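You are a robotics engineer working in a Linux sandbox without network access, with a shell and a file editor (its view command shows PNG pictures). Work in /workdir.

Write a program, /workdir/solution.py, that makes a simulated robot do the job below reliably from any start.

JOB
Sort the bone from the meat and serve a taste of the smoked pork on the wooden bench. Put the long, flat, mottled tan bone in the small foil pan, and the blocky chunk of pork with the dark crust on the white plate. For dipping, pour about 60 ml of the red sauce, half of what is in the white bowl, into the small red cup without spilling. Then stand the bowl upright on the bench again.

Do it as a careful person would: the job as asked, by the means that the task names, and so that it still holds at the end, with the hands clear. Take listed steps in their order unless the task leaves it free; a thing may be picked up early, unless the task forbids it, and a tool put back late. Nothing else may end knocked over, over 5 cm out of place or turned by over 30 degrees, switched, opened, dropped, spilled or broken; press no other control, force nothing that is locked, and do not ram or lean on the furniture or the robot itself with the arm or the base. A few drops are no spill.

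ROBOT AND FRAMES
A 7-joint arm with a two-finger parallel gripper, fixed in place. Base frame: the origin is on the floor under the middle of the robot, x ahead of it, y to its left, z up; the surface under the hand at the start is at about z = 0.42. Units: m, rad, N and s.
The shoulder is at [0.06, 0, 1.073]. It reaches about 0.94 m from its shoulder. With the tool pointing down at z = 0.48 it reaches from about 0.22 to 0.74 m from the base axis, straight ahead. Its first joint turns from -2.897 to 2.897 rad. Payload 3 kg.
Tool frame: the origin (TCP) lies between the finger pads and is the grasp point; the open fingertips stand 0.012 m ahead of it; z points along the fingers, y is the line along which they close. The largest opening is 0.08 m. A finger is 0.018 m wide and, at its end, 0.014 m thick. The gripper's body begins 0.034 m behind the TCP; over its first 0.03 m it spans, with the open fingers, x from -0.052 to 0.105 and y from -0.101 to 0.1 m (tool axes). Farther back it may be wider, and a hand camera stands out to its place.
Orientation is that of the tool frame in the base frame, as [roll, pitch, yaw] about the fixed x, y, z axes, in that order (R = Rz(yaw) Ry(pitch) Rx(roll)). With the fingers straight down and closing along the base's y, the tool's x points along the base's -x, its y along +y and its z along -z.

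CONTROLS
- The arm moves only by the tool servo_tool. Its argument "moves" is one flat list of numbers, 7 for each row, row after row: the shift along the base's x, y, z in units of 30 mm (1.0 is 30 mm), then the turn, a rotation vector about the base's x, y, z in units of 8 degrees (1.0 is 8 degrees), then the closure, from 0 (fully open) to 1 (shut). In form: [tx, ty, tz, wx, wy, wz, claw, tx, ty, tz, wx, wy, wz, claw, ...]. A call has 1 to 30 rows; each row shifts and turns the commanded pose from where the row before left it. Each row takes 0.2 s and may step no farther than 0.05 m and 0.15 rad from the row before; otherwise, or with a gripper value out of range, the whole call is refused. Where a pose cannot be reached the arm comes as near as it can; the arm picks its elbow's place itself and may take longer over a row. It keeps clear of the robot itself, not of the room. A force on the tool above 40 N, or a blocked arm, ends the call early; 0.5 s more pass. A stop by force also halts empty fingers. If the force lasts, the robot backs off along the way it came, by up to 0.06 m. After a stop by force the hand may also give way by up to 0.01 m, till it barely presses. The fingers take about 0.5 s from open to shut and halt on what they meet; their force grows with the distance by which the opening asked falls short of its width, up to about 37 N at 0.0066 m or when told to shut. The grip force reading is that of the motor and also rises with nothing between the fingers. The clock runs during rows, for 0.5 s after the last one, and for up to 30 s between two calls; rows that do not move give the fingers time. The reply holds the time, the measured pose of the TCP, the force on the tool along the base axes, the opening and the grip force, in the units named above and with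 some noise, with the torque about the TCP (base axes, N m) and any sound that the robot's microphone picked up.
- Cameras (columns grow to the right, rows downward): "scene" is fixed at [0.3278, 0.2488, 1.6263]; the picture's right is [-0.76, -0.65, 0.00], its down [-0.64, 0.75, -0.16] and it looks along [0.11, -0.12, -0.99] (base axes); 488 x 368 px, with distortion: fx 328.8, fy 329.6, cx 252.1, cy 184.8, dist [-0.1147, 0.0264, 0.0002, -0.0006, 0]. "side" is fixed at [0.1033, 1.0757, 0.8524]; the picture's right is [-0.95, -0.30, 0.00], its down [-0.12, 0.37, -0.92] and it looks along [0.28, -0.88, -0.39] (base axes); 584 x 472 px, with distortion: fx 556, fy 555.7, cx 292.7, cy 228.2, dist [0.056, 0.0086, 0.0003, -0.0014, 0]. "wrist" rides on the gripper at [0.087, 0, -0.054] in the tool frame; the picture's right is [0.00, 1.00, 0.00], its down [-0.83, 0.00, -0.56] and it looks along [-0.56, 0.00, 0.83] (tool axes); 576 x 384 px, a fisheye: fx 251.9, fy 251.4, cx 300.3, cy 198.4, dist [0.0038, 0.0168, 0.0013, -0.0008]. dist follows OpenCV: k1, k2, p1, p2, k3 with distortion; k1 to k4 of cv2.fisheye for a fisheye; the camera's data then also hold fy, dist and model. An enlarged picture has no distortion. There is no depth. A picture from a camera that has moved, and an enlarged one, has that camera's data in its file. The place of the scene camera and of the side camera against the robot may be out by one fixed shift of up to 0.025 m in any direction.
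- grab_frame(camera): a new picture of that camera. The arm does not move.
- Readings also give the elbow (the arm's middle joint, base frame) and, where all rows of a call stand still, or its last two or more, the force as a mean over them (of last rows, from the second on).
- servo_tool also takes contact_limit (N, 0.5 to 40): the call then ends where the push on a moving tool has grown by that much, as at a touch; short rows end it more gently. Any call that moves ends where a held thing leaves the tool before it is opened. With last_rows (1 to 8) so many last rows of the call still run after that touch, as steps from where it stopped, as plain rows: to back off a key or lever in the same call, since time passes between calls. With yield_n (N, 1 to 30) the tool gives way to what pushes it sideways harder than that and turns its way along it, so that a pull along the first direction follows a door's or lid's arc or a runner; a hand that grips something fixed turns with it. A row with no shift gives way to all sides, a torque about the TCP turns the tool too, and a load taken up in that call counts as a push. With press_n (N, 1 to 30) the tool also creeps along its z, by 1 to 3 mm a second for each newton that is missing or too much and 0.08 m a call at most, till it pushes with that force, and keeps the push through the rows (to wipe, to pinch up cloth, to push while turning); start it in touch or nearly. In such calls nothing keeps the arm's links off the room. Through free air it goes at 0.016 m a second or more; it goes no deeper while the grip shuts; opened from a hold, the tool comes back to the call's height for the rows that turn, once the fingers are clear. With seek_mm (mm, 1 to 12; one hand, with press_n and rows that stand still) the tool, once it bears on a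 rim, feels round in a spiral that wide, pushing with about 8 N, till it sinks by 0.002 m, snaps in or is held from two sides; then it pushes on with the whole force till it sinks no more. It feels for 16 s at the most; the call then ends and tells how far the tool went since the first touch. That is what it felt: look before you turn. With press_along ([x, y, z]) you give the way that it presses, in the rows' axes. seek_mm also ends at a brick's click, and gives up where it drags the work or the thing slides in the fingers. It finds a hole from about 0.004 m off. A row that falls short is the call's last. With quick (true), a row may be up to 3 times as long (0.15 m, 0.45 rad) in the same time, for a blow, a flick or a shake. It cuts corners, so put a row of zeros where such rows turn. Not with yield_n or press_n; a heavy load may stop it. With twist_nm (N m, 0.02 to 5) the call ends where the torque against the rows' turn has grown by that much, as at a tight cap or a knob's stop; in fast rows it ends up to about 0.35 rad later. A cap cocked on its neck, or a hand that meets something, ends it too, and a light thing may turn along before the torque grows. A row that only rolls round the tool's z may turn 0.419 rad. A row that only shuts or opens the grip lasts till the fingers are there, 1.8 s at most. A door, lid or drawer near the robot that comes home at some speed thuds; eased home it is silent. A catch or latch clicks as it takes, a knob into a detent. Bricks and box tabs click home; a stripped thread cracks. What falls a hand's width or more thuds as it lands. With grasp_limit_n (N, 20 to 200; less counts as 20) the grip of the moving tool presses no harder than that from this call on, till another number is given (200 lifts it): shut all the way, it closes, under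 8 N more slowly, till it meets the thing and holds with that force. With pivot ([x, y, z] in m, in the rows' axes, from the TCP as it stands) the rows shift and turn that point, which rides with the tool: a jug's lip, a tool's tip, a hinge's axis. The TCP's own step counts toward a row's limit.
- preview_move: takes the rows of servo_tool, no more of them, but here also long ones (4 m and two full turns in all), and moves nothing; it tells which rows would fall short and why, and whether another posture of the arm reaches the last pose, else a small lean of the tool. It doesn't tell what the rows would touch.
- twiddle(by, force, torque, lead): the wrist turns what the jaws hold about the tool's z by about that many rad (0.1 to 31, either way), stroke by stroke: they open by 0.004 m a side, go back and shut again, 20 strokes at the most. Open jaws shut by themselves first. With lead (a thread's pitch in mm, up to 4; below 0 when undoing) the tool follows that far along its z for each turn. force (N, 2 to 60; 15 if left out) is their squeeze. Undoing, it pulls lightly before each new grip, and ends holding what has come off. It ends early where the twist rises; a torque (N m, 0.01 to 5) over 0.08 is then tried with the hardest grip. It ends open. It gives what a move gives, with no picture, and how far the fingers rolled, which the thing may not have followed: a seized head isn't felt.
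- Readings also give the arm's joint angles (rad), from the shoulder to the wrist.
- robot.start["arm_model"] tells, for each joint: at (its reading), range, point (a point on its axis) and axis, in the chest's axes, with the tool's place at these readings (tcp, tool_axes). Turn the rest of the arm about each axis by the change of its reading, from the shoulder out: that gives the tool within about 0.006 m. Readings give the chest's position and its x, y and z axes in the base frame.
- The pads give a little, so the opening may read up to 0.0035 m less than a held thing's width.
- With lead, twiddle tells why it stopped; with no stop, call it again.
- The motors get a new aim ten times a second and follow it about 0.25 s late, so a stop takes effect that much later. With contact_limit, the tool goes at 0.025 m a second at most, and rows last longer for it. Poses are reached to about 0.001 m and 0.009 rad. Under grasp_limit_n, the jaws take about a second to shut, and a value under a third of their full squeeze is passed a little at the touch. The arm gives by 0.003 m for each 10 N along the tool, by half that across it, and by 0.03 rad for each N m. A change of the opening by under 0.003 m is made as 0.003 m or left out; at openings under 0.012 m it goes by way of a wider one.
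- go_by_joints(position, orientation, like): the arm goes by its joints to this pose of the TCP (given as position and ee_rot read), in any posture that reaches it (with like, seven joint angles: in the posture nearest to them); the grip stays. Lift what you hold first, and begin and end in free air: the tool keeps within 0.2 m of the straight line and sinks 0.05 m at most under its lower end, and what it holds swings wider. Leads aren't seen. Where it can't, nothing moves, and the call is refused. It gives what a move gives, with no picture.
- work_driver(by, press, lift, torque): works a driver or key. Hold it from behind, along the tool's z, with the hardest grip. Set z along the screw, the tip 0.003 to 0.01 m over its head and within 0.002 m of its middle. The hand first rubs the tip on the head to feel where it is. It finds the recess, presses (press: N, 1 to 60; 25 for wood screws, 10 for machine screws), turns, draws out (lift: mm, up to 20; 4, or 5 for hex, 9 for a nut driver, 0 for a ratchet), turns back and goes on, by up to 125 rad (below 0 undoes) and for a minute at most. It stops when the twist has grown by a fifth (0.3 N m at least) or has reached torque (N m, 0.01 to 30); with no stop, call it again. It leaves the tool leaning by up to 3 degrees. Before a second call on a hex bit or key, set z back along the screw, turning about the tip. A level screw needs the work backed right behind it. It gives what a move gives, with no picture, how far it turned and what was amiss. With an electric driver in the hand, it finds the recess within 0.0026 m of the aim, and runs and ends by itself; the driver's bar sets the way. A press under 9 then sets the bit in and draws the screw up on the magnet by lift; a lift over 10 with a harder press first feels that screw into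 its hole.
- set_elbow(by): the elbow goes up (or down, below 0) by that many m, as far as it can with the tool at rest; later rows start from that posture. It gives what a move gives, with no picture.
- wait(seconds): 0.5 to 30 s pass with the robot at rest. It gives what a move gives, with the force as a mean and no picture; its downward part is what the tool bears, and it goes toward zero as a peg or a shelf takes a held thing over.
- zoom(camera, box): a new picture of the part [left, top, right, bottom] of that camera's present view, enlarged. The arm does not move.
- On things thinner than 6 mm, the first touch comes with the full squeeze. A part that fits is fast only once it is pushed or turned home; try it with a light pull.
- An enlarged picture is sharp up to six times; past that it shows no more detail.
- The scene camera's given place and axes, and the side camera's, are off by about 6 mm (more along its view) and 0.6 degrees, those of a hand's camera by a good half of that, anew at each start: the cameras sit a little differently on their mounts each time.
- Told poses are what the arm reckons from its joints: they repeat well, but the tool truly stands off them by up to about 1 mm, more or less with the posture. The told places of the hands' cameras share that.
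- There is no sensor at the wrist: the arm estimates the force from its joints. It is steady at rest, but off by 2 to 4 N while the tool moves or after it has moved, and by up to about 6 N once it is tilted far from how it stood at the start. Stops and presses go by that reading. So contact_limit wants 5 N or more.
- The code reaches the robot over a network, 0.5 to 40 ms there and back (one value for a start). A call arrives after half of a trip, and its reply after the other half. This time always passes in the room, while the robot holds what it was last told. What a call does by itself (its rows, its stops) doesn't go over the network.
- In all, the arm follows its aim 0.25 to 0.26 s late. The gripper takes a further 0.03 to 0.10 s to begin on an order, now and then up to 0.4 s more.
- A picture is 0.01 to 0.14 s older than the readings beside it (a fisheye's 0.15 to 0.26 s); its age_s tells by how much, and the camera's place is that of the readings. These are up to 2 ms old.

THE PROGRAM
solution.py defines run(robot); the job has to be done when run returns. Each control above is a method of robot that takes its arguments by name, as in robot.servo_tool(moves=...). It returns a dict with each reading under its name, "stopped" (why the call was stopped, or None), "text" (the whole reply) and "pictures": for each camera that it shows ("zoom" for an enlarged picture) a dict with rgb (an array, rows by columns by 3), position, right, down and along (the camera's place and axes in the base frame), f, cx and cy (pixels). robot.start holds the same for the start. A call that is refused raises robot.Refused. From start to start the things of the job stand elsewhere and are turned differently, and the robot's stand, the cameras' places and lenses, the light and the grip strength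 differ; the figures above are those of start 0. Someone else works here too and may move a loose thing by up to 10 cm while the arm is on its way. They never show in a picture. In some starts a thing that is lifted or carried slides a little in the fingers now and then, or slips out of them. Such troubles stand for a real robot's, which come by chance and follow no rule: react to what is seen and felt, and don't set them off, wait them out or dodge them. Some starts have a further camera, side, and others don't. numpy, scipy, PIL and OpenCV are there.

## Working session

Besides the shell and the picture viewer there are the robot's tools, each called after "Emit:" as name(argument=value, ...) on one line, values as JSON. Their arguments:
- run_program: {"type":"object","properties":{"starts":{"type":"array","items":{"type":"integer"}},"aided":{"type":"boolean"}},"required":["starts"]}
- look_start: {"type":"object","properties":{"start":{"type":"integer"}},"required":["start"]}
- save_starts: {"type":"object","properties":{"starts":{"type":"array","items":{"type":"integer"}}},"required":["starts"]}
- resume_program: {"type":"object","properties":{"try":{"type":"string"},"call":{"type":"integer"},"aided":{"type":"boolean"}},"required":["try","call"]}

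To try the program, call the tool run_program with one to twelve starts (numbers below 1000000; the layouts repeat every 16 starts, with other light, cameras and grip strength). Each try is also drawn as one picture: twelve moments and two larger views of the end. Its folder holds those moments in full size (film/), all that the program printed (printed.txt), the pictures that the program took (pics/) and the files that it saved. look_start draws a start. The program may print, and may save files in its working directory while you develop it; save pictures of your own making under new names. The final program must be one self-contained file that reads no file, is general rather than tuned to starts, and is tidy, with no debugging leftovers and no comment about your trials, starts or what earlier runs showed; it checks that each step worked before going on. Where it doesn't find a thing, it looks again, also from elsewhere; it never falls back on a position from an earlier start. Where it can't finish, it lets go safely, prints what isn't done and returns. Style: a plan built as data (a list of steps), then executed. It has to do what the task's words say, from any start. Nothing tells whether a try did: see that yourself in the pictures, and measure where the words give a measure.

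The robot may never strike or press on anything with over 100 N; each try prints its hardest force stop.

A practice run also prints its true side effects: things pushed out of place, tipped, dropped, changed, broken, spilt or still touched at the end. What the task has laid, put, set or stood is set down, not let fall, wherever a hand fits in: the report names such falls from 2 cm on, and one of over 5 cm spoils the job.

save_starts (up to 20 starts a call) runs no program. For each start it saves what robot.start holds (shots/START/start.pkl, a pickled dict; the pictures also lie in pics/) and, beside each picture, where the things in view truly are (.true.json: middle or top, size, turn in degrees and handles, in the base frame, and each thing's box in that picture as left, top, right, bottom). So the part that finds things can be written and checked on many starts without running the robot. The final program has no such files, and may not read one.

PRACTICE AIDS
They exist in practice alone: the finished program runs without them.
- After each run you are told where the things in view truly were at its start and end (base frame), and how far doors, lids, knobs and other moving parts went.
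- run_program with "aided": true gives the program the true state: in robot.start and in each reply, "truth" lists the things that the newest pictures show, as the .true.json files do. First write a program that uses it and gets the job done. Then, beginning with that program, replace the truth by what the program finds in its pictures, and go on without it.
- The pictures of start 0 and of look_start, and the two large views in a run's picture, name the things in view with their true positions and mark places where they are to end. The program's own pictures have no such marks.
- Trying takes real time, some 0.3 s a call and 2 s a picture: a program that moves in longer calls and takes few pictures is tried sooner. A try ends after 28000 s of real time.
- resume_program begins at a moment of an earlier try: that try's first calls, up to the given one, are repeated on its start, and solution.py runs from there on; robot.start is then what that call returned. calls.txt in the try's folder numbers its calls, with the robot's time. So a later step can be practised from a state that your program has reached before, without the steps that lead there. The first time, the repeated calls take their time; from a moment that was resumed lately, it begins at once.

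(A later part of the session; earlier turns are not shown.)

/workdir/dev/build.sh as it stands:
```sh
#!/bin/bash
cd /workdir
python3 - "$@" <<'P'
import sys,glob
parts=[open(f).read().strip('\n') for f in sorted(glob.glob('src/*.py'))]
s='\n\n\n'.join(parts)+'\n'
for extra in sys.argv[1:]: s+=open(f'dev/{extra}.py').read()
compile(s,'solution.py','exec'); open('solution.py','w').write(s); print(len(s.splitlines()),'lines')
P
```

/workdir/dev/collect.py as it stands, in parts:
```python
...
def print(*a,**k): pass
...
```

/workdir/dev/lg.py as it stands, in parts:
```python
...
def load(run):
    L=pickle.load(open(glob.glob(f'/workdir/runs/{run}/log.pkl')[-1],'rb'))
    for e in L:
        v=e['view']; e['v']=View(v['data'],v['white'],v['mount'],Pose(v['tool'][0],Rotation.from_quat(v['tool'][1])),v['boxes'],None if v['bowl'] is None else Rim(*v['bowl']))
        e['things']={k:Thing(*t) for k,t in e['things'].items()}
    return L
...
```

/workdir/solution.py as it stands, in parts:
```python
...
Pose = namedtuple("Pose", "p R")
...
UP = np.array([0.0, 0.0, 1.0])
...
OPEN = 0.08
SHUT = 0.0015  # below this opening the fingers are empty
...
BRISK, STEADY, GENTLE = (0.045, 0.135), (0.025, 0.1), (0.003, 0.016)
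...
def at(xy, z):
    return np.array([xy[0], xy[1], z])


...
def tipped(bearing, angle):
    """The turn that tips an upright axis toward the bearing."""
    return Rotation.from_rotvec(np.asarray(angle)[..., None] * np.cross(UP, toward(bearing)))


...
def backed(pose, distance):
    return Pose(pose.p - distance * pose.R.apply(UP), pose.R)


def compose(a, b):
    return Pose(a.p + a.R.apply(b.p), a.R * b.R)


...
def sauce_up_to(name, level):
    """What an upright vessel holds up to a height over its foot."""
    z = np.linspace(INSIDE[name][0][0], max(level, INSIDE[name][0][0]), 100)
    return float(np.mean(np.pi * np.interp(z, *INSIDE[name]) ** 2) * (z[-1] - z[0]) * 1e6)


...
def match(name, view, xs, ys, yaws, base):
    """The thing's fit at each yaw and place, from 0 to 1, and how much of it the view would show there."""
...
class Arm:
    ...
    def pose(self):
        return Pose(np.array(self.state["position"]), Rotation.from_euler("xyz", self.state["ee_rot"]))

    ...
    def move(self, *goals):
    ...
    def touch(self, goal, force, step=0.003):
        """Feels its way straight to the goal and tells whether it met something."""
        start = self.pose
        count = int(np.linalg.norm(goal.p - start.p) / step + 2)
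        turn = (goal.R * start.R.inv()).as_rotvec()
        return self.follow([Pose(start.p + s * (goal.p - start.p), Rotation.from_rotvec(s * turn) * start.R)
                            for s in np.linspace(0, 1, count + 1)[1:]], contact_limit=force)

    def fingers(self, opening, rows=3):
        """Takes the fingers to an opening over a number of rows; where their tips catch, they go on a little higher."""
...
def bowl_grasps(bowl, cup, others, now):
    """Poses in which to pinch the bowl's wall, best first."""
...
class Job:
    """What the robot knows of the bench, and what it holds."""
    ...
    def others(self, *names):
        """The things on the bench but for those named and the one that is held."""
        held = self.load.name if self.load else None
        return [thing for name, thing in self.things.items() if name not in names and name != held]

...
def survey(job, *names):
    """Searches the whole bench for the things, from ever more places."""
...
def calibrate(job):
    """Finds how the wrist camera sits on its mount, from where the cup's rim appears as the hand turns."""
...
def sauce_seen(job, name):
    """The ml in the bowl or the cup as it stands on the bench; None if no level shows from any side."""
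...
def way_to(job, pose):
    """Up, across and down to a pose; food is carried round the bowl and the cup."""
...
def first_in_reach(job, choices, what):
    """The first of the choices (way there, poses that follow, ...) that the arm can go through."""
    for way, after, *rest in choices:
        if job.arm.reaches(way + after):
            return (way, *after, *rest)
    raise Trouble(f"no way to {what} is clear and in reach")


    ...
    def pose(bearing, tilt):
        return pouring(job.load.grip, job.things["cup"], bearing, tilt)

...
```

Emit:
resume_program(try="048_start117", call=94, aided=true)

```text
start 117: the program ran to its end; ended at 189 s after 8 calls; force stops 0; side effects: spilled 27 ml or g; something was spilt; picture: runs/050_start117/film.png
truly, at the start (base frame, m): shoulder bone middle [0.445, 0.293, 0.426], turned -87.0 degrees; small foil water pan middle [0.611, 0.421, 0.445], turned 11.0 degrees; piece of pork middle [0.545, 0.265, 0.447], turned 168.0 degrees; side plate middle [0.615, -0.348, 0.43], turned 93.0 degrees; sauce bowl middle [0.392, 0.062, 0.451], turned 136.0 degrees; ramekin middle [0.563, 0.009, 0.443], turned 65.0 degrees; right deck bench top [0.49, 0.15, 0.42], turned -90.0 degrees
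truly, at the end (base frame, m): shoulder bone middle [0.613, 0.411, 0.43], turned 0.0 degrees; small foil water pan middle [0.611, 0.421, 0.445], turned 11.0 degrees; piece of pork middle [0.616, -0.349, 0.453], turned 59.0 degrees; side plate middle [0.615, -0.348, 0.43], turned 93.0 degrees; sauce bowl middle [0.43, -0.013, 0.451], turned 130.0 degrees; ramekin middle [0.563, 0.009, 0.443], turned 65.0 degrees; right deck bench top [0.49, 0.15, 0.42], turned -90.0 degrees
lift 177.9 [-4. 59. 36.] 5 0.0049 27.5 -6.0
up 184.4 [-4. 58. 36.] 4 0.0049 27.8 -5.3
a move was stopped in row 20: the held thing left the tool
x 188.7 [ -0. -23. 108.] 0 0.0 21.9 -0.9
```

```bash
cd /workdir && sed -n '/== take_bowl/,/== pour/p' runs/049_start117/log.txt | grep -E "^   #" | cut -c1-150 | tail -5; for f in runs/0{39,43,47,49}_*/log.txt; do echo -n "$(basename $(dirname $f)) "; sed -n '/== pour/,$p' $f | grep -m1 "^   #" | grep -oE "gap.*" | cut -c1-16; done
```

```text
   #116 t199.3 n7 p[0.3909, -0.0076, 0.4662] e[2.897, 0.002, -3.131] F[-1.2, -2.0, -0.5] gap0.0397 0.1  []
   #117 t201.6 n7 p[0.3898, -0.0072, 0.467] e[2.883, 0.002, -3.125] F[-1.4, 0.3, 1.8] gap0.0057 28.3  []
   #118 t204.7 n13 p[0.3914, -0.0077, 0.4891] e[2.904, -0.001, -3.129] F[-0.5, -1.0, -3.6] gap0.0051 28.3  []
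   #120 t212.3 n30 p[0.3921, -0.012, 0.547] e[2.82, 0.002, -3.129] F[0.8, 0.3, -4.9] gap0.0051 28.1  []
   #121 t213.0 n1 p[0.3907, -0.0111, 0.5472] e[2.82, 0.002, -3.129] F[1.1, 0.0, -4.7] gap0.0051 27.7  []
039_start70 gap0.0059 41.3  
039_start77 gap0.004 38.8  [
039_start78 gap0.0055 41.8  
039_start79 gap0.0055 33.5  
039_start80 gap0.0053 36.7  
039_start86 gap0.0058 35.9  
039_start88 gap0.0037 38.1  
039_start90 gap0.0055 39.7  
043_start102 gap0.0058 28.4  
043_start106 gap0.0057 43.2  
043_start83 gap0.0037 33.4  
043_start84 gap0.0047 29.9  
043_start85 gap0.0044 42.2  
043_start87 gap0.0055 35.6  
043_start89 gap0.0039 35.0  
043_start92 gap0.0045 35.6  
047_start83 gap0.0037 33.5  
047_start92 gap0.0045 36.3  
047_start93 gap0.0038 40.3  
047_start94 gap0.0053 34.8  
047_start95 gap0.0049 32.0  
047_start96 gap0.0059 31.0  
047_start97 gap0.0038 39.0  
047_start98 gap0.0038 36.3  
049_start113 gap0.0038 36.4  
049_start117 gap0.0051 27.8  
049_start120 gap0.0038 35.9  
```

```bash
cd /workdir && dev/build.sh exp_grip; echo "G=20;DEEP=0" >> solution.py
```

```text
1340 lines
```

Emit:
resume_program(try="048_start117", call=94, aided=true)

```text
start 117: the program ran to its end; ended at 202 s after 13 calls; force stops 0; side effects: sauce bowl is still touched; picture: runs/051_start117/film.png
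truly, at the start (base frame, m): shoulder bone middle [0.445, 0.293, 0.426], turned -87.0 degrees; small foil water pan middle [0.611, 0.421, 0.445], turned 11.0 degrees; piece of pork middle [0.545, 0.265, 0.447], turned 168.0 degrees; side plate middle [0.615, -0.348, 0.43], turned 93.0 degrees; sauce bowl middle [0.392, 0.062, 0.451], turned 136.0 degrees; ramekin middle [0.563, 0.009, 0.443], turned 65.0 degrees; right deck bench top [0.49, 0.15, 0.42], turned -90.0 degrees
truly, at the end (base frame, m): shoulder bone middle [0.613, 0.411, 0.43], turned 0.0 degrees; small foil water pan middle [0.611, 0.421, 0.445], turned 11.0 degrees; piece of pork middle [0.616, -0.349, 0.453], turned 59.0 degrees; side plate middle [0.615, -0.348, 0.43], turned 93.0 degrees; sauce bowl middle [0.516, 0.02, 0.586], turned 132.0 degrees; ramekin middle [0.563, 0.009, 0.443], turned 65.0 degrees; right deck bench top [0.49, 0.15, 0.42], turned -90.0 degrees
lift 177.9 [-5. 58. 37.] 5 0.0049 15.4 -6.1
up 185.1 [-4. 58. 37.] 4 0.0049 15.1 -5.4
on 193.0 [-4. 59. 37.] 4 0.0049 15.1 -4.8
on2 201.8 [-5. 58. 37.] 4 0.0049 14.9 -4.2
```

```bash
cd /workdir && dev/build.sh exp_grip; echo "G=200;DEEP=0.009" >> solution.py
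```

```text
1340 lines
```

Emit:
resume_program(try="048_start117", call=94, aided=true)

```text
start 117: the program ran to its end; ended at 204 s after 12 calls; force stops 0; side effects: sauce bowl is still touched; picture: runs/052_start117/film.png
truly, at the start (base frame, m): shoulder bone middle [0.445, 0.293, 0.426], turned -87.0 degrees; small foil water pan middle [0.611, 0.421, 0.445], turned 11.0 degrees; piece of pork middle [0.545, 0.265, 0.447], turned 168.0 degrees; side plate middle [0.615, -0.348, 0.43], turned 93.0 degrees; sauce bowl middle [0.392, 0.062, 0.451], turned 136.0 degrees; ramekin middle [0.563, 0.009, 0.443], turned 65.0 degrees; right deck bench top [0.49, 0.15, 0.42], turned -90.0 degrees
truly, at the end (base frame, m): shoulder bone middle [0.613, 0.411, 0.43], turned 0.0 degrees; small foil water pan middle [0.611, 0.421, 0.445], turned 11.0 degrees; piece of pork middle [0.616, -0.349, 0.453], turned 59.0 degrees; side plate middle [0.615, -0.348, 0.43], turned 93.0 degrees; sauce bowl middle [0.513, 0.021, 0.587], turned 134.0 degrees; ramekin middle [0.563, 0.009, 0.443], turned 65.0 degrees; right deck bench top [0.49, 0.15, 0.42], turned -90.0 degrees
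lift 180.4 [-4. 59. 27.] 5 0.0049 28.2 -4.7
up 187.0 [-3. 60. 27.] 3 0.0051 28.6 -5.1
on 194.8 [-4. 59. 28.] 3 0.0051 28.2 -4.7
on2 203.8 [-3. 59. 28.] 4 0.0051 28.2 -4.4
```

```bash
cd /workdir && cat dev/exp_flip.py; ls -d runs/04[0-6]_* | tr '\n' ' '; for d in runs/04[456]_*; do echo $d $(tail -c 200 $d/printed.txt); done; python3 dev/slips.py 0 2>/dev/null | tail -30; python3 - <<'P'
import pickle
L=pickle.load(open('/workdir/runs/049_start120/log.pkl','rb'))
print(L[-1]['truth']['sauce bowl'],L[-1]['truth']['ramekin'])
P
```

```text
_N={'bone':'shoulder bone','pan':'small foil water pan','pork':'piece of pork','bowl':'sauce bowl','cup':'ramekin','plate':'side plate'}
def ranked(poses, cost):
    return [(cost[k], Pose(poses.p[k], poses.R[int(k)])) for k in np.argsort(cost)[:400] if cost[k] < 0.5]
def run(robot):
    job=Job(robot); arm=job.arm; T={t['name']:t for t in robot.start['truth']}
    def upd():
        for t in robot.grab_frame(camera='wrist')['truth']: T[t['name']]=t
        for n in _N:
            if _N[n] in T: job.things[n]=Thing(n,np.array(T[_N[n]]['centre'][:2]),np.radians(T[_N[n]]['yaw']),BENCH,1.)
        return T[_N['bone']]
    upd(); home=job.things['bone']; res={}; FS={}; k=0; rnd=0
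    arm.move(vantage(job,'bone'))
    while k<LIFTS and rnd<LIFTS/2:
        t0=upd(); b=job.things['bone']; V=VARIANTS[rnd%len(VARIANTS)]; rnd+=1; ALONG,FORCE,LIFT,ROLL=V; DELTA=None; r=res.setdefault(V,[0,[]])
        if t0['centre'][2]>.431 or 20<t0['tilt']<160: print('odd',t0['tilt']); break
        G=grasps(b,job.others('bone'),arm.pose,0)
        G=[g for c,g in G if abs((g.p[:2]-b.xy)@toward(b.yaw)[:2]-ALONG)<.004 and c<.2]
        if not G: continue
        g=G[0]; g=Pose(g.p+.042*abs(ROLL)*UP,Rotation.from_rotvec(ROLL*toward(b.yaw))*g.R); arm.pace=BRISK
        try:
            arm.move(hover(g,FINGERTIP)); arm.fingers(.066,1); arm.move(backed(g,.004)); arm.touch(g,5,.001)
            arm.state=robot.servo_tool(moves=[0.]*6+[arm.claw],grasp_limit_n=FORCE); at0=arm.pose
            dest=compose(frame(at(home.xy,BENCH),home.yaw),compose(inverse(frame(at(b.xy,BENCH),b.yaw)),at0))
            for rep in range(6):
                k+=1; yaw0=b.yaw if rep==0 else home.yaw; arm.fingers(0.,6)
                if arm.gap<.015: arm.fingers(.066); break
                if DELTA is not None: g0=arm.gap; arm.fingers(arm.gap-DELTA,1); FS.setdefault(V,[]).append((arm.state['finger_force'],(arm.gap-g0)*1e3))
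                arm.pace=STEADY; at0=arm.pose; up=raised(at0,dest.p[2]+LIFT); over=raised(dest,up.p[2]); r[0]+=1
                try:
                    arm.move(up); arm.move(over,Pose(over.p+.04*toward(b.yaw),over.R),over,raised(dest,dest.p[2]+.0003)); arm.fingers(.066,2)
                except Trouble as e:
                    z=arm.pose.p[2]; here=arm.pose.p; arm.fingers(.07); arm.pace=BRISK; arm.move(raised(arm.pose,.54),vantage(job,'bone')); t=upd()
                    if 'left' in str(e): r[1].append((z-dest.p[2]>LIFT-.003,abs(t['tilt']-t0['tilt'])>90)); FS.setdefault(V,[]).append((t0['tilt']>90,round((np.array(t['centre'][:2])-here[:2])@toward(heading_of(at0)*0+yaw0+np.pi/2)[:2]*1e3)))
                    break
            arm.pace=BRISK; arm.move(raised(arm.pose,max(.52,arm.pose.p[2])),vantage(job,'bone'))
        except Trouble as e: arm.fingers(.07); arm.blocked=[]; arm.pace=BRISK; arm.move(raised(arm.pose,.6))
    for V,r in res.items():
        a=np.array(r[1],bool).reshape(-1,2); print(V,'lifts',r[0],'early',(~a[:,0]).sum(),'flips',(a[~a[:,0],1]).sum(),'top',a[:,0].sum(),'flips',a[a[:,0],1].sum(),'v',' '.join(str(v)+('*' if f else '') for (u,v),f in zip(FS.get(V,[]),a[:,1]) if abs(v)>14 or f))
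runs/040_start70 runs/040_start71 runs/040_start79 runs/040_start88 runs/041_start70 runs/041_start71 runs/041_start79 runs/042_start70 runs/042_start71 runs/042_start79 runs/043_start102 runs/043_start106 runs/043_start83 runs/043_start84 runs/043_start85 runs/043_start87 runs/043_start89 runs/043_start92 runs/044_start70 runs/044_start71 runs/044_start79 runs/044_start87 runs/045_start70 runs/045_start79 runs/045_start83 runs/045_start88 runs/046_start70 runs/046_start71 runs/046_start79 runs/046_start83 runs/044_start70 lips 0 top 19 flips 3 (-0.04, 20, 0.06) lifts 102 early 0 flips 0 top 16 flips 0 (-0.04, 200, 0.09) lifts 64 early 12 flips 0 top 12 flips 1 (-0.04, 20, 0.09) lifts 106 early 12 flips 0 top 5 flips 1
runs/044_start71 rly 0 flips 0 top 1 flips 1 (-0.04, 20, 0.06) lifts 21 early 0 flips 0 top 2 flips 0 (-0.04, 200, 0.09) lifts 14 early 2 flips 0 top 0 flips 0 (-0.04, 20, 0.09) lifts 18 early 0 flips 0 top 0 flips 0
runs/044_start79 1 flips 0 top 10 flips 1 (-0.04, 20, 0.06) lifts 85 early 0 flips 0 top 11 flips 0 (-0.04, 200, 0.09) lifts 104 early 5 flips 1 top 1 flips 0 (-0.04, 20, 0.09) lifts 90 early 4 flips 0 top 8 flips 2
runs/044_start87 rly 1 flips 0 top 1 flips 1 (-0.04, 20, 0.06) lifts 15 early 0 flips 0 top 3 flips 0 (-0.04, 200, 0.09) lifts 24 early 0 flips 0 top 0 flips 0 (-0.04, 20, 0.09) lifts 18 early 1 flips 0 top 0 flips 0
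runs/045_start70 74 early 10 flips 0 top 7 flips 2 [21.6 0.2] (-0.04, 200, 0.09, 0.003) lifts 73 early 11 flips 0 top 6 flips 0 [21.6 0.2] (-0.04, 20, 0.09, 0.002) lifts 72 early 8 flips 0 top 7 flips 1 [19.4 0. ]
runs/045_start79 s 17 early 2 flips 0 top 2 flips 1 [21.1 0.2] (-0.04, 200, 0.09, 0.003) lifts 15 early 0 flips 0 top 2 flips 2 [21.1 0.1] (-0.04, 20, 0.09, 0.002) lifts 19 early 1 flips 0 top 1 flips 0 [19.1 0. ]
runs/045_start83 s 16 early 1 flips 1 top 1 flips 0 [20.4 0.3] (-0.04, 200, 0.09, 0.003) lifts 14 early 1 flips 0 top 0 flips 0 [20.5 0.2] (-0.04, 20, 0.09, 0.002) lifts 12 early 0 flips 0 top 0 flips 0 [18.7 0. ]
runs/045_start88 s 18 early 2 flips 1 top 2 flips 0 [20.1 0.3] (-0.04, 200, 0.09, 0.003) lifts 11 early 1 flips 0 top 1 flips 0 [20.1 0.2] (-0.04, 20, 0.09, 0.002) lifts 13 early 2 flips 0 top 0 flips 0 [17.9 0. ]
runs/046_start70 51 early 13 flips 0 top 15 flips 4 v 42* 38* -2* -16 -44* -18 -15 (-0.04, 200, 0.082, -0.06) lifts 135 early 16 flips 4 top 15 flips 6 v -48* 18 -45* 16 -17 19 -65* -47* -51* -40* -51* -43* -64* -41*
runs/046_start71 7 flips 3 v -52* -34* -18 122* (-0.04, 200, 0.082, 0.06) lifts 140 early 12 flips 0 top 8 flips 3 v -34* 1* -46* -44 (-0.04, 200, 0.082, -0.06) lifts 117 early 14 flips 0 top 8 flips 1 v -19 15 20 3*
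runs/046_start79 065, 0) lifts 57 early 0 flips 0 top 6 flips 2 v -45* -25* (-0.04, 200, 0.082, 0.06) lifts 59 early 3 flips 0 top 2 flips 1 v -34* (-0.04, 200, 0.082, -0.06) lifts 49 early 4 flips 0 top 4 flips 0 v
runs/046_start83 0 flips 0 top 11 flips 1 v -24* (-0.04, 200, 0.082, 0.06) lifts 98 early 8 flips 2 top 12 flips 2 v -20* -7* -30* -20* (-0.04, 200, 0.082, -0.06) lifts 101 early 10 flips 1 top 8 flips 1 v -46* -41*
009_start35 66 pick row 3 of 4 z0.509 from z0.447 gap0.0181 al-27 e[3.127, -0.148, -2.824] | flew [ -2. -15.] dyaw -8 tilt 4->4
009_start35 82 pick row 2 of 4 z0.495 from z0.446 gap0.0177 al-24 e[-3.079, -0.152, -2.971] | flew [-4.  7.] dyaw -10 tilt 4->4
009_start36 31 pick row 3 of 4 z0.516 from z0.446 gap0.018 al-23 e[-3.06, 0.007, -2.417] | flew [2. 8.] dyaw -4 tilt 4->4
009_start36 45 pick row 3 of 4 z0.509 from z0.444 gap0.0191 al-24 e[-3.058, 0.002, -2.487] | flew [-2.  9.] dyaw 0 tilt 4->4
009_start36 77 pick row 3 of 4 z0.498 from z0.443 gap0.0189 al-28 e[-3.065, 0.003, -2.621] | flew [  6. -10.] dyaw -1 tilt 4->4
009_start36 91 pick row 3 of 4 z0.498 from z0.443 gap0.0198 al-24 e[-3.066, 0.005, -2.618] | flew [-1.  6.] dyaw -2 tilt 4->4
019_start33 35 put_ row 6 of 11 z0.515 from z0.514 gap0.0446 al22 e[-3.138, 0.0, -1.049] | flew [49. 29.] dyaw -15 tilt 4->4
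023_start64 30 pick row 6 of 6 z0.514 from z0.433 gap0.0382 al-5 e[3.138, 0.003, -3.105] | flew [-6. -5.] dyaw -4 tilt 4->4
024_start71 35 pick row 6 of 6 z0.514 from z0.432 gap0.0271 al-49 e[3.138, -0.002, -2.477] | flew [ 12. -44.] dyaw 6 tilt 4->175
028_start70 39 put_ row 5 of 26 z0.527 from z0.514 gap0.0272 al-48 e[-3.141, -0.002, -3.14] | flew [ 9. -3.] dyaw -4 tilt 4->4
028_start70 56 put_ row 7 of 30 z0.527 from z0.515 gap0.0279 al-45 e[-3.141, -0.004, 3.042] | flew [41. -8.] dyaw 16 tilt 4->4
039_start70 37 pick row 6 of 6 z0.515 from z0.433 gap0.0272 al-48 e[-3.142, -0.001, 3.14] | flew [-24. -35.] dyaw 12 tilt 4->175
039_start79 32 pick row 6 of 6 z0.515 from z0.433 gap0.0391 al-1 e[3.138, 0.0, 2.588] | flew [-6.  4.] dyaw 18 tilt 4->4
039_start88 34 put_ row 13 of 26 z0.535 from z0.522 gap0.029 al-42 e[-3.141, 0.194, 3.075] | flew [63. 43.] dyaw 45 tilt 4->4
039_start88 53 pick row 5 of 6 z0.513 from z0.432 gap0.0307 al-35 e[3.141, -0.002, -2.44] | flew [-12.   2.] dyaw -7 tilt 4->4
043_start83 36 put_ row 5 of 30 z0.527 from z0.515 gap0.0289 al-42 e[3.14, 0.0, -2.864] | flew [26. 42.] dyaw 11 tilt 4->175
043_start87 32 pick row 6 of 6 z0.514 from z0.432 gap0.0359 al-13 e[3.14, 0.0, -2.48] | flew [  4. -32.] dyaw 2 tilt 4->175
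047_start97 32 put_ row 8 of 22 z0.526 from z0.514 gap0.0416 al8 e[-3.142, -0.004, -1.086] | flew [75. 23.] dyaw -40 tilt 4->4
047_start97 47 pick row 4 of 6 z0.502 from z0.432 gap0.039 al-2 e[3.14, 0.0, -1.777] | flew [-5. -4.] dyaw 3 tilt 4->4
047_start97 62 pick row 4 of 6 z0.498 from z0.433 gap0.0442 al19 e[-3.133, 0.002, -1.707] | flew [-8. -3.] dyaw 3 tilt 4->4
{'name': 'sauce bowl', 'centre': [0.444, 0.238, 0.451], 'size': [0.15, 0.146, 0.061], 'yaw': -82.0, 'tilt': 0, 'foot_top_z': [0.42, 0.481]} {'name': 'ramekin', 'centre': [0.398, 0.021, 0.443], 'size': [0.09, 0.088, 0.046], 'yaw': -42.0, 'tilt': 0, 'foot_top_z': [0.42, 0.466]}
```

```bash
cd /workdir && cat > dev/exp_cycle.py <<'P'


_N={'bone':'shoulder bone','pan':'small foil water pan','pork':'piece of pork','bowl':'sauce bowl','cup':'ramekin','plate':'side plate'}
def run(robot):
    job=Job(robot); arm=job.arm; T={t['name']:t for t in robot.start['truth']}; out=open('log.txt','w')
    def upd():
        for t in robot.grab_frame(camera='wrist')['truth']: T[t['name']]=t
        return T['sauce bowl']
    def rel(t): return arm.pose.R.inv().apply(t['centre']-arm.pose.p)*1e3
    survey(job); calibrate(job); fill=level=sauce_seen(job,'bowl'); arm.fingers(.04,1)
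    ways=bowl_grasps(job.things['bowl'],job.things['cup'],job.others('bowl','cup'),arm.pose)
    _,g0,grip=first_in_reach(job,((way_to(job,backed(p,.052)),[p],gr) for p,gr in ways),'x')
    home=job.things['bowl'].xy.copy(); way=job.things['cup'].xy-home; way=at(way/np.linalg.norm(way),0)
    lip=compose(g0,grip).R.apply([1.,0,0]); b=np.arctan2(lip[1],lip[0]); k0=int(fill*100); slides=0; fresh=True
    for k in range(CYCLES):
        V=VARIANTS[(k+k0)%len(VARIANTS)]; G,DEEP=V[:2]
        if fresh: c=np.array(upd()['centre'][:2])
        g=backed(Pose(g0.p+at(c-home,0),g0.R),-DEEP); arm.pace=BRISK
        if fresh: arm.move(backed(g,.052+DEEP)); arm.pace=STEADY
        arm.move(g); arm.claw=1.0; fresh=False
        arm.state=robot.servo_tool(moves=[v for q in np.linspace(1-arm.gap/OPEN,1,7)[1:].tolist()+[1.]*3 for v in [0.]*6+[q]],grasp_limit_n=G)
        arm.pace=GENTLE; R=tipped(b,-np.radians(4.5))*g.R; up=Pose(g.p+.083*UP,R); note=''
        try: arm.move(up,Pose(up.p+.09*way+.02*UP,R))
        except Trouble as e: note=str(e)[12:60]
        t=upd(); r=rel(t); d=r[2]-(35-DEEP*1e3); gap=arm.gap; F=arm.state['finger_force']; dropped=gap<SHUT
        if not dropped:
            try:
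                arm.pace=(.006,.03); arm.move(up,Pose(g.p+(.004+max(d,0)/1e3)*UP,R)); arm.touch(Pose(g.p,g.R),6)
            except Trouble as e: note+=' back:'+str(e)[12:60]
        arm.fingers(.02,3); lost=0
        if d>3.5 or note or k%4==3:
            arm.pace=STEADY; arm.move(backed(arm.pose,.05)); arm.pace=BRISK; arm.fingers(.04,1); fresh=True
        if d>3.5 or note:
            job.things['bowl']=job.things['bowl']._replace(xy=np.array(upd()['centre'][:2]))
            now=sauce_seen(job,'bowl') or 0; lost=level-now; level=now; slides+=1
        out.write(repr(dict(V=V,d=round(float(d),1),tilt=t['tilt'],F=F,lost=round(lost,1),level=round(level),dropped=dropped,note=note))+'\n'); out.flush()
        if dropped or level<fill-14 or k==13 and not slides: break
    arm.pace=STEADY; arm.move(backed(arm.pose,.05)); print(k+1,'cycles',slides,'slides',round(fill-level),'lost')
P
cat > dev/cyc.py <<'P'
import sys,glob,collections,numpy as np
R=collections.defaultdict(list)
for f in sum((glob.glob(f'/workdir/runs/{a}_*/log.txt') for a in sys.argv[1:]),[]):
    for l in open(f): e=eval(l); R[e['V']].append(e)
for V,E in sorted(R.items()):
    S=[e for e in E if e['d']>3.5 or e['note']]
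    print(V,len(E),'lifts',len(S),'slides',sum(e['lost']>3.5 for e in S),'spills',sum(e['dropped'] for e in S),'drops; rest d %.1f tilt %.1f:'%(np.median([e['d'] for e in E]),np.median([e['tilt'] for e in E])),' '.join(f"{e['d']:.0f}/{e['lost']:.0f}"+('D' if e['dropped'] else '!' if e['note'] else '') for e in sorted(S,key=lambda e:e['d'])))
P
dev/build.sh exp_cycle; echo "CYCLES=48;VARIANTS=[(200,0),(20,0),(200,.009),(20,.009)]" >> solution.py
```

```text
1361 lines
```

Emit:
run_program(starts=[70,71,79,83,113,117], aided=true)

```text
start 70: the program ran to its end; ended at 1716 s after 539 calls; force stops 0; side effects: spilled 22 ml or g; something was spilt; picture: runs/053_start70/film.png
truly, at the start (base frame, m): shoulder bone middle [0.38, 0.437, 0.426], turned 0.0 degrees; small foil water pan middle [0.58, 0.437, 0.445], turned -90.0 degrees; piece of pork middle [0.623, 0.082, 0.447], turned 73.0 degrees; side plate middle [0.554, -0.351, 0.43], turned 2.0 degrees; sauce bowl middle [0.411, 0.159, 0.451], turned -49.0 degrees; ramekin middle [0.329, -0.067, 0.443], turned -100.0 degrees; right deck bench top [0.49, -0.15, 0.42], turned -90.0 degrees; meat claw middle [0.45, 0.665, 0.431], turned -90.0 degrees
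truly, at the end (base frame, m): shoulder bone middle [0.38, 0.437, 0.426], turned 0.0 degrees; small foil water pan middle [0.58, 0.437, 0.445], turned -90.0 degrees; piece of pork middle [0.623, 0.082, 0.447], turned 73.0 degrees; side plate middle [0.554, -0.351, 0.43], turned 2.0 degrees; sauce bowl middle [0.383, 0.139, 0.451], turned -66.0 degrees; ramekin middle [0.329, -0.067, 0.443], turned -100.0 degrees; right deck bench top [0.49, -0.15, 0.42], turned -90.0 degrees
44 cycles 4 slides 23 lost

start 71: the program ran to its end; ended at 367 s after 133 calls; force stops 0; side effects: spilled 26 ml or g; something was spilt; picture: runs/053_start71/film.png
truly, at the start (base frame, m): shoulder bone middle [0.336, 0.529, 0.426], turned 38.0 degrees; small foil water pan middle [0.542, 0.487, 0.445], turned -76.0 degrees; piece of pork middle [0.606, 0.186, 0.447], turned 171.0 degrees; side plate middle [0.54, -0.155, 0.43], turned 142.0 degrees; sauce bowl middle [0.442, 0.255, 0.451], turned -166.0 degrees; ramekin middle [0.399, 0.095, 0.443], turned -25.0 degrees; right deck bench top [0.49, 0.25, 0.42], turned -90.0 degrees
truly, at the end (base frame, m): shoulder bone middle [0.336, 0.529, 0.426], turned 38.0 degrees; small foil water pan middle [0.542, 0.487, 0.445], turned -76.0 degrees; piece of pork middle [0.606, 0.186, 0.447], turned 171.0 degrees; side plate middle [0.54, -0.155, 0.43], turned 142.0 degrees; sauce bowl middle [0.437, 0.252, 0.451], turned -156.0 degrees; ramekin middle [0.399, 0.095, 0.443], turned -25.0 degrees; right deck bench top [0.49, 0.25, 0.42], turned -90.0 degrees
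8 cycles 3 slides 27 lost

start 79: the program ran to its end; ended at 608 s after 210 calls; force stops 0; side effects: spilled 23 ml or g; something was spilt; picture: runs/053_start79/film.png
truly, at the start (base frame, m): shoulder bone middle [0.357, 0.25, 0.426], turned 148.0 degrees; small foil water pan middle [0.633, 0.303, 0.445], turned -82.0 degrees; piece of pork middle [0.641, 0.053, 0.447], turned 149.0 degrees; side plate middle [0.523, -0.462, 0.43], turned 32.0 degrees; sauce bowl middle [0.394, 0.049, 0.451], turned -180.0 degrees; ramekin middle [0.433, -0.197, 0.443], turned -30.0 degrees; right deck bench top [0.49, -0.15, 0.42], turned -90.0 degrees; meat claw middle [0.45, 0.391, 0.431], turned -90.0 degrees
truly, at the end (base frame, m): shoulder bone middle [0.357, 0.25, 0.426], turned 148.0 degrees; small foil water pan middle [0.633, 0.303, 0.445], turned -82.0 degrees; piece of pork middle [0.641, 0.053, 0.447], turned 149.0 degrees; side plate middle [0.523, -0.462, 0.43], turned 32.0 degrees; sauce bowl middle [0.394, 0.108, 0.451], turned -172.0 degrees; ramekin middle [0.433, -0.197, 0.443], turned -30.0 degrees; right deck bench top [0.49, -0.15, 0.42], turned -90.0 degrees; meat claw middle [0.45, 0.391, 0.431], turned -90.0 degrees
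15 cycles 4 slides 23 lost

start 83: the program ran to its end; ended at 1473 s after 472 calls; force stops 0; side effects: spilled 36 ml or g; something was spilt; picture: runs/053_start83/film.png
truly, at the start (base frame, m): shoulder bone middle [0.462, 0.315, 0.426], turned -165.0 degrees; small foil water pan middle [0.661, 0.305, 0.445], turned -85.0 degrees; piece of pork middle [0.63, 0.021, 0.447], turned 51.0 degrees; side plate middle [0.573, -0.381, 0.43], turned 153.0 degrees; sauce bowl middle [0.441, 0.143, 0.451], turned -123.0 degrees; ramekin middle [0.508, -0.08, 0.443], turned 29.0 degrees; right deck bench top [0.54, -0.1, 0.42], turned -90.0 degrees
truly, at the end (base frame, m): shoulder bone middle [0.462, 0.315, 0.426], turned -165.0 degrees; small foil water pan middle [0.661, 0.305, 0.445], turned -85.0 degrees; piece of pork middle [0.63, 0.021, 0.447], turned 51.0 degrees; side plate middle [0.573, -0.381, 0.43], turned 153.0 degrees; sauce bowl middle [0.435, 0.182, 0.451], turned -124.0 degrees; ramekin middle [0.508, -0.08, 0.443], turned 29.0 degrees; right deck bench top [0.54, -0.1, 0.42], turned -90.0 degrees
37 cycles 5 slides 43 lost

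start 113: the program ran to its end; ended at 1090 s after 360 calls; force stops 0; side effects: spilled 20 ml or g; something was spilt; picture: runs/053_start113/film.png
truly, at the start (base frame, m): shoulder bone middle [0.35, 0.168, 0.426], turned -61.0 degrees; small foil water pan middle [0.627, 0.258, 0.445], turned 82.0 degrees; piece of pork middle [0.574, -0.279, 0.447], turned 174.0 degrees; side plate middle [0.408, -0.557, 0.43], turned -87.0 degrees; sauce bowl middle [0.448, -0.096, 0.451], turned -155.0 degrees; ramekin middle [0.364, -0.28, 0.443], turned -176.0 degrees; right deck bench top [0.49, -0.1, 0.42], turned -90.0 degrees
truly, at the end (base frame, m): shoulder bone middle [0.35, 0.168, 0.426], turned -61.0 degrees; small foil water pan middle [0.627, 0.258, 0.445], turned 82.0 degrees; piece of pork middle [0.574, -0.279, 0.447], turned 174.0 degrees; side plate middle [0.408, -0.557, 0.43], turned -87.0 degrees; sauce bowl middle [0.449, -0.13, 0.451], turned -158.0 degrees; ramekin middle [0.364, -0.28, 0.443], turned -176.0 degrees; right deck bench top [0.49, -0.1, 0.42], turned -90.0 degrees
28 cycles 5 slides 17 lost

start 117: the program ran to its end; ended at 624 s after 202 calls; force stops 0; side effects: spilled 25 ml or g; something was spilt; picture: runs/053_start117/film.png
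truly, at the start (base frame, m): shoulder bone middle [0.445, 0.293, 0.426], turned -87.0 degrees; small foil water pan middle [0.611, 0.421, 0.445], turned 11.0 degrees; piece of pork middle [0.545, 0.265, 0.447], turned 168.0 degrees; side plate middle [0.615, -0.348, 0.43], turned 93.0 degrees; sauce bowl middle [0.392, 0.062, 0.451], turned 136.0 degrees; ramekin middle [0.563, 0.009, 0.443], turned 65.0 degrees; right deck bench top [0.49, 0.15, 0.42], turned -90.0 degrees
truly, at the end (base frame, m): shoulder bone middle [0.445, 0.293, 0.426], turned -87.0 degrees; small foil water pan middle [0.611, 0.421, 0.445], turned 11.0 degrees; piece of pork middle [0.545, 0.265, 0.447], turned 168.0 degrees; side plate middle [0.615, -0.348, 0.43], turned 93.0 degrees; sauce bowl middle [0.397, 0.044, 0.451], turned 129.0 degrees; ramekin middle [0.563, 0.009, 0.443], turned 65.0 degrees; right deck bench top [0.49, 0.15, 0.42], turned -90.0 degrees
15 cycles 2 slides 25 lost
```

```bash
cd /workdir; python3 dev/cyc.py 053
```

```text
(20, 0) 35 lifts 5 slides 2 spills 1 drops; rest d -0.3 tilt 1.0: 10/0 11/-2 15/0 79/19D 91/10!
(20, 0.009) 37 lifts 5 slides 0 spills 0 drops; rest d -0.5 tilt 1.0: 5/0 6/-2 7/0 7/0 13/0
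(200, 0) 37 lifts 5 slides 3 spills 1 drops; rest d -0.4 tilt 1.0: 7/19 7/0 9/27 15/2 63/25D
(200, 0.009) 38 lifts 8 slides 3 spills 0 drops; rest d -0.3 tilt 1.0: 6/6 8/0 8/2 9/-2 15/0 15/15 18/39 25/0
```

```bash
cd /workdir && cat runs/04[0-2]_*/printed.txt runs/04[45]_*/printed.txt | grep lifts | cut -c1-90 | python3 -c "
import sys,re,collections
R=collections.defaultdict(lambda:[0,0,0])
for l in sys.stdin:
    m=re.match(r'(\(.*?\)) lifts (\d+) early (\d+) flips (\d+) top (\d+) flips (\d+)',l)
    if m: r=R[m[1]]; r[0]+=int(m[2]); r[1]+=int(m[3])+int(m[5]); r[2]+=int(m[4])+int(m[6])
    else: print('?',l.strip()[:100])
for k,v in sorted(R.items()): print(k,v)
" | tail -40; python3 -c "
import solution as s
print([(z,round(s.sauce_up_to('bowl',z/1e3))) for z in range(20,32)])"; grep -h "sauce bowl" runs/0{39,43,47,49}_*/log.txt | awk '$4>90{printf "%.0f ",$4}'; cat runs/053_start70/log.txt | head -4; grep -h "True\|note': '[a-z ]" runs/053_*/log.txt
```

```text
(-0.04, 20, 0.06) [223, 32, 0]
(-0.04, 20, 0.09) [232, 30, 3]
(-0.04, 20, 0.09, 0.002) [116, 19, 1]
(-0.04, 200, 0.06) [218, 34, 6]
(-0.04, 200, 0.09) [206, 32, 2]
(-0.04, 200, 0.09, 0.001) [125, 27, 5]
(-0.04, 200, 0.09, 0.003) [113, 22, 2]
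[(20, 71), (21, 81), (22, 91), (23, 102), (24, 112), (25, 123), (26, 135), (27, 146), (28, 158), (29, 170), (30, 182), (31, 194)]
113 116 116 113 113 113 111 113 113 113 111 113 113 111 116 111 111 113 113 116 111 113 111 116 113 113 113 {'V': (200, 0.009), 'd': 0.6, 'tilt': 0, 'F': 40.7, 'lost': 0, 'level': 113, 'dropped': False, 'note': ''}
{'V': (20, 0.009), 'd': 0.1, 'tilt': 1, 'F': 20.1, 'lost': 0, 'level': 113, 'dropped': False, 'note': ''}
{'V': (200, 0), 'd': 0.9, 'tilt': 0, 'F': 35.5, 'lost': 0, 'level': 113, 'dropped': False, 'note': ''}
{'V': (20, 0), 'd': 0.4, 'tilt': 0, 'F': 20.0, 'lost': 0, 'level': 113, 'dropped': False, 'note': ''}
{'V': (20, 0), 'd': 78.6, 'tilt': 0, 'F': 0.1, 'lost': 19.2, 'level': 96, 'dropped': True, 'note': 'topped in row 30: the held thing left the tool'}
{'V': (20, 0), 'd': 91.2, 'tilt': 0, 'F': 0.1, 'lost': 10.4, 'level': 90, 'dropped': False, 'note': 'topped in row 14: the held thing left the tool'}
{'V': (200, 0), 'd': 63.4, 'tilt': 0, 'F': 26.6, 'lost': 25.4, 'level': 90, 'dropped': True, 'note': 'topped in row 22: the held thing left the tool'}
```

```bash
cd /workdir && dev/build.sh exp_cycle; echo "CYCLES=45;VARIANTS=[(20,.008)]" >> solution.py
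```

```text
1361 lines
```

Emit:
run_program(starts=[70,71,79,83,113,117], aided=true)

```text
start 70: the program ran to its end; ended at 1770 s after 565 calls; force stops 0; side effects: spilled 46 ml or g; something was spilt; picture: runs/054_start70/film.png
truly, at the start (base frame, m): shoulder bone middle [0.38, 0.437, 0.426], turned 0.0 degrees; small foil water pan middle [0.58, 0.437, 0.445], turned -90.0 degrees; piece of pork middle [0.623, 0.082, 0.447], turned 73.0 degrees; side plate middle [0.554, -0.351, 0.43], turned 2.0 degrees; sauce bowl middle [0.411, 0.159, 0.451], turned -49.0 degrees; ramekin middle [0.329, -0.067, 0.443], turned -100.0 degrees; right deck bench top [0.49, -0.15, 0.42], turned -90.0 degrees; meat claw middle [0.45, 0.665, 0.431], turned -90.0 degrees
truly, at the end (base frame, m): shoulder bone middle [0.38, 0.437, 0.426], turned 0.0 degrees; small foil water pan middle [0.58, 0.437, 0.445], turned -90.0 degrees; piece of pork middle [0.623, 0.082, 0.447], turned 73.0 degrees; side plate middle [0.554, -0.351, 0.43], turned 2.0 degrees; sauce bowl middle [0.422, 0.214, 0.451], turned -37.0 degrees; ramekin middle [0.329, -0.067, 0.443], turned -100.0 degrees; right deck bench top [0.49, -0.15, 0.42], turned -90.0 degrees
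45 cycles 5 slides 51 lost

start 71: the program ran to its end; ended at 1343 s after 425 calls; force stops 0; side effects: spilled 19 ml or g; something was spilt; picture: runs/054_start71/film.png
truly, at the start (base frame, m): shoulder bone middle [0.336, 0.529, 0.426], turned 38.0 degrees; small foil water pan middle [0.542, 0.487, 0.445], turned -76.0 degrees; piece of pork middle [0.606, 0.186, 0.447], turned 171.0 degrees; side plate middle [0.54, -0.155, 0.43], turned 142.0 degrees; sauce bowl middle [0.442, 0.255, 0.451], turned -166.0 degrees; ramekin middle [0.399, 0.095, 0.443], turned -25.0 degrees; right deck bench top [0.49, 0.25, 0.42], turned -90.0 degrees
truly, at the end (base frame, m): shoulder bone middle [0.336, 0.529, 0.426], turned 38.0 degrees; small foil water pan middle [0.542, 0.487, 0.445], turned -76.0 degrees; piece of pork middle [0.606, 0.186, 0.447], turned 171.0 degrees; side plate middle [0.54, -0.155, 0.43], turned 142.0 degrees; sauce bowl middle [0.467, 0.219, 0.451], turned -156.0 degrees; ramekin middle [0.399, 0.095, 0.443], turned -25.0 degrees; right deck bench top [0.49, 0.25, 0.42], turned -90.0 degrees
34 cycles 3 slides 19 lost

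start 79: the program ran to its end; ended at 994 s after 315 calls; force stops 0; side effects: spilled 29 ml or g; something was spilt; picture: runs/054_start79/film.png
truly, at the start (base frame, m): shoulder bone middle [0.357, 0.25, 0.426], turned 148.0 degrees; small foil water pan middle [0.633, 0.303, 0.445], turned -82.0 degrees; piece of pork middle [0.641, 0.053, 0.447], turned 149.0 degrees; side plate middle [0.523, -0.462, 0.43], turned 32.0 degrees; sauce bowl middle [0.394, 0.049, 0.451], turned -180.0 degrees; ramekin middle [0.433, -0.197, 0.443], turned -30.0 degrees; right deck bench top [0.49, -0.15, 0.42], turned -90.0 degrees; meat claw middle [0.45, 0.391, 0.431], turned -90.0 degrees
truly, at the end (base frame, m): shoulder bone middle [0.357, 0.25, 0.426], turned 148.0 degrees; small foil water pan middle [0.633, 0.303, 0.445], turned -82.0 degrees; piece of pork middle [0.641, 0.053, 0.447], turned 149.0 degrees; side plate middle [0.523, -0.462, 0.43], turned 32.0 degrees; sauce bowl middle [0.399, 0.084, 0.451], turned -172.0 degrees; ramekin middle [0.433, -0.197, 0.443], turned -30.0 degrees; right deck bench top [0.49, -0.15, 0.42], turned -90.0 degrees; meat claw middle [0.45, 0.391, 0.431], turned -90.0 degrees
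25 cycles 2 slides 36 lost

start 83: the program ran to its end; ended at 77 s after 39 calls; force stops 0; side effects: spilled 43 ml or g; something was spilt; picture: runs/054_start83/film.png
truly, at the start (base frame, m): shoulder bone middle [0.462, 0.315, 0.426], turned -165.0 degrees; small foil water pan middle [0.661, 0.305, 0.445], turned -85.0 degrees; piece of pork middle [0.63, 0.021, 0.447], turned 51.0 degrees; side plate middle [0.573, -0.381, 0.43], turned 153.0 degrees; sauce bowl middle [0.441, 0.143, 0.451], turned -123.0 degrees; ramekin middle [0.508, -0.08, 0.443], turned 29.0 degrees; right deck bench top [0.54, -0.1, 0.42], turned -90.0 degrees
truly, at the end (base frame, m): shoulder bone middle [0.462, 0.315, 0.426], turned -165.0 degrees; small foil water pan middle [0.661, 0.305, 0.445], turned -85.0 degrees; piece of pork middle [0.63, 0.021, 0.447], turned 51.0 degrees; side plate middle [0.573, -0.381, 0.43], turned 153.0 degrees; sauce bowl middle [0.428, 0.119, 0.451], turned -128.0 degrees; ramekin middle [0.508, -0.08, 0.443], turned 29.0 degrees; right deck bench top [0.54, -0.1, 0.42], turned -90.0 degrees
1 cycles 1 slides 52 lost

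start 113: the program ran to its end; ended at 87 s after 42 calls; force stops 0; side effects: spilled 25 ml or g; something was spilt; picture: runs/054_start113/film.png
truly, at the start (base frame, m): shoulder bone middle [0.35, 0.168, 0.426], turned -61.0 degrees; small foil water pan middle [0.627, 0.258, 0.445], turned 82.0 degrees; piece of pork middle [0.574, -0.279, 0.447], turned 174.0 degrees; side plate middle [0.408, -0.557, 0.43], turned -87.0 degrees; sauce bowl middle [0.448, -0.096, 0.451], turned -155.0 degrees; ramekin middle [0.364, -0.28, 0.443], turned -176.0 degrees; right deck bench top [0.49, -0.1, 0.42], turned -90.0 degrees
truly, at the end (base frame, m): shoulder bone middle [0.35, 0.168, 0.426], turned -61.0 degrees; small foil water pan middle [0.627, 0.258, 0.445], turned 82.0 degrees; piece of pork middle [0.574, -0.279, 0.447], turned 174.0 degrees; side plate middle [0.408, -0.557, 0.43], turned -87.0 degrees; sauce bowl middle [0.42, -0.181, 0.451], turned -159.0 degrees; ramekin middle [0.362, -0.287, 0.443], turned -179.0 degrees; right deck bench top [0.49, -0.1, 0.42], turned -90.0 degrees
1 cycles 1 slides 27 lost

start 117: the program ran to its end; ended at 532 s after 182 calls; force stops 0; side effects: spilled 52 ml or g; something was spilt; picture: runs/054_start117/film.png
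truly, at the start (base frame, m): shoulder bone middle [0.445, 0.293, 0.426], turned -87.0 degrees; small foil water pan middle [0.611, 0.421, 0.445], turned 11.0 degrees; piece of pork middle [0.545, 0.265, 0.447], turned 168.0 degrees; side plate middle [0.615, -0.348, 0.43], turned 93.0 degrees; sauce bowl middle [0.392, 0.062, 0.451], turned 136.0 degrees; ramekin middle [0.563, 0.009, 0.443], turned 65.0 degrees; right deck bench top [0.49, 0.15, 0.42], turned -90.0 degrees
truly, at the end (base frame, m): shoulder bone middle [0.445, 0.293, 0.426], turned -87.0 degrees; small foil water pan middle [0.611, 0.421, 0.445], turned 11.0 degrees; piece of pork middle [0.545, 0.265, 0.447], turned 168.0 degrees; side plate middle [0.615, -0.348, 0.43], turned 93.0 degrees; sauce bowl middle [0.466, -0.012, 0.461], turned 124.0 degrees; ramekin middle [0.564, 0.009, 0.443], turned 65.0 degrees; right deck bench top [0.49, 0.15, 0.42], turned -90.0 degrees
13 cycles 2 slides 112 lost
```

```bash
cd /workdir; python3 dev/cyc.py 054
```

```text
(20, 0.008) 119 lifts 14 slides 7 spills 2 drops; rest d -0.5 tilt 1.0: 4/0 5/2 6/36 6/-2 7/-2 7/-2 8/19 9/11 10/0 10/0 17/42 74/114D 75/52D 102/27!
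```

```bash
cd /workdir && sed -e 's/R=tipped(b,-np.radians(4.5))\*g.R; up=Pose(g.p+.083\*UP,R)/R=tipped(b,-np.radians(4.5+V[2]))*g.R; up=Pose(g.p+.078*UP,R); arm.pace=(.007,.04)/' -e 's/arm.pace=(.006,.03); arm.move(up,Pose(g.p+(.004+max(d,0)\/1e3)\*UP,R))/arm.pace=(.012,.06); arm.move(up,Pose(g.p+(.004+max(d,0)\/1e3)*UP,tipped(b,-.08)*g.R))/' -e 's/k==13 and not slides/k==24 and not slides/' -e 's/up.p+.09\*way/up.p+.06*way/' dev/exp_cycle.py > dev/exp_lean.py && diff dev/exp_cycle.py dev/exp_lean.py | grep -c '^>' && dev/build.sh exp_lean; echo "CYCLES=60;VARIANTS=[(200,0,13)]" >> solution.py
```

```text
4
1361 lines
```

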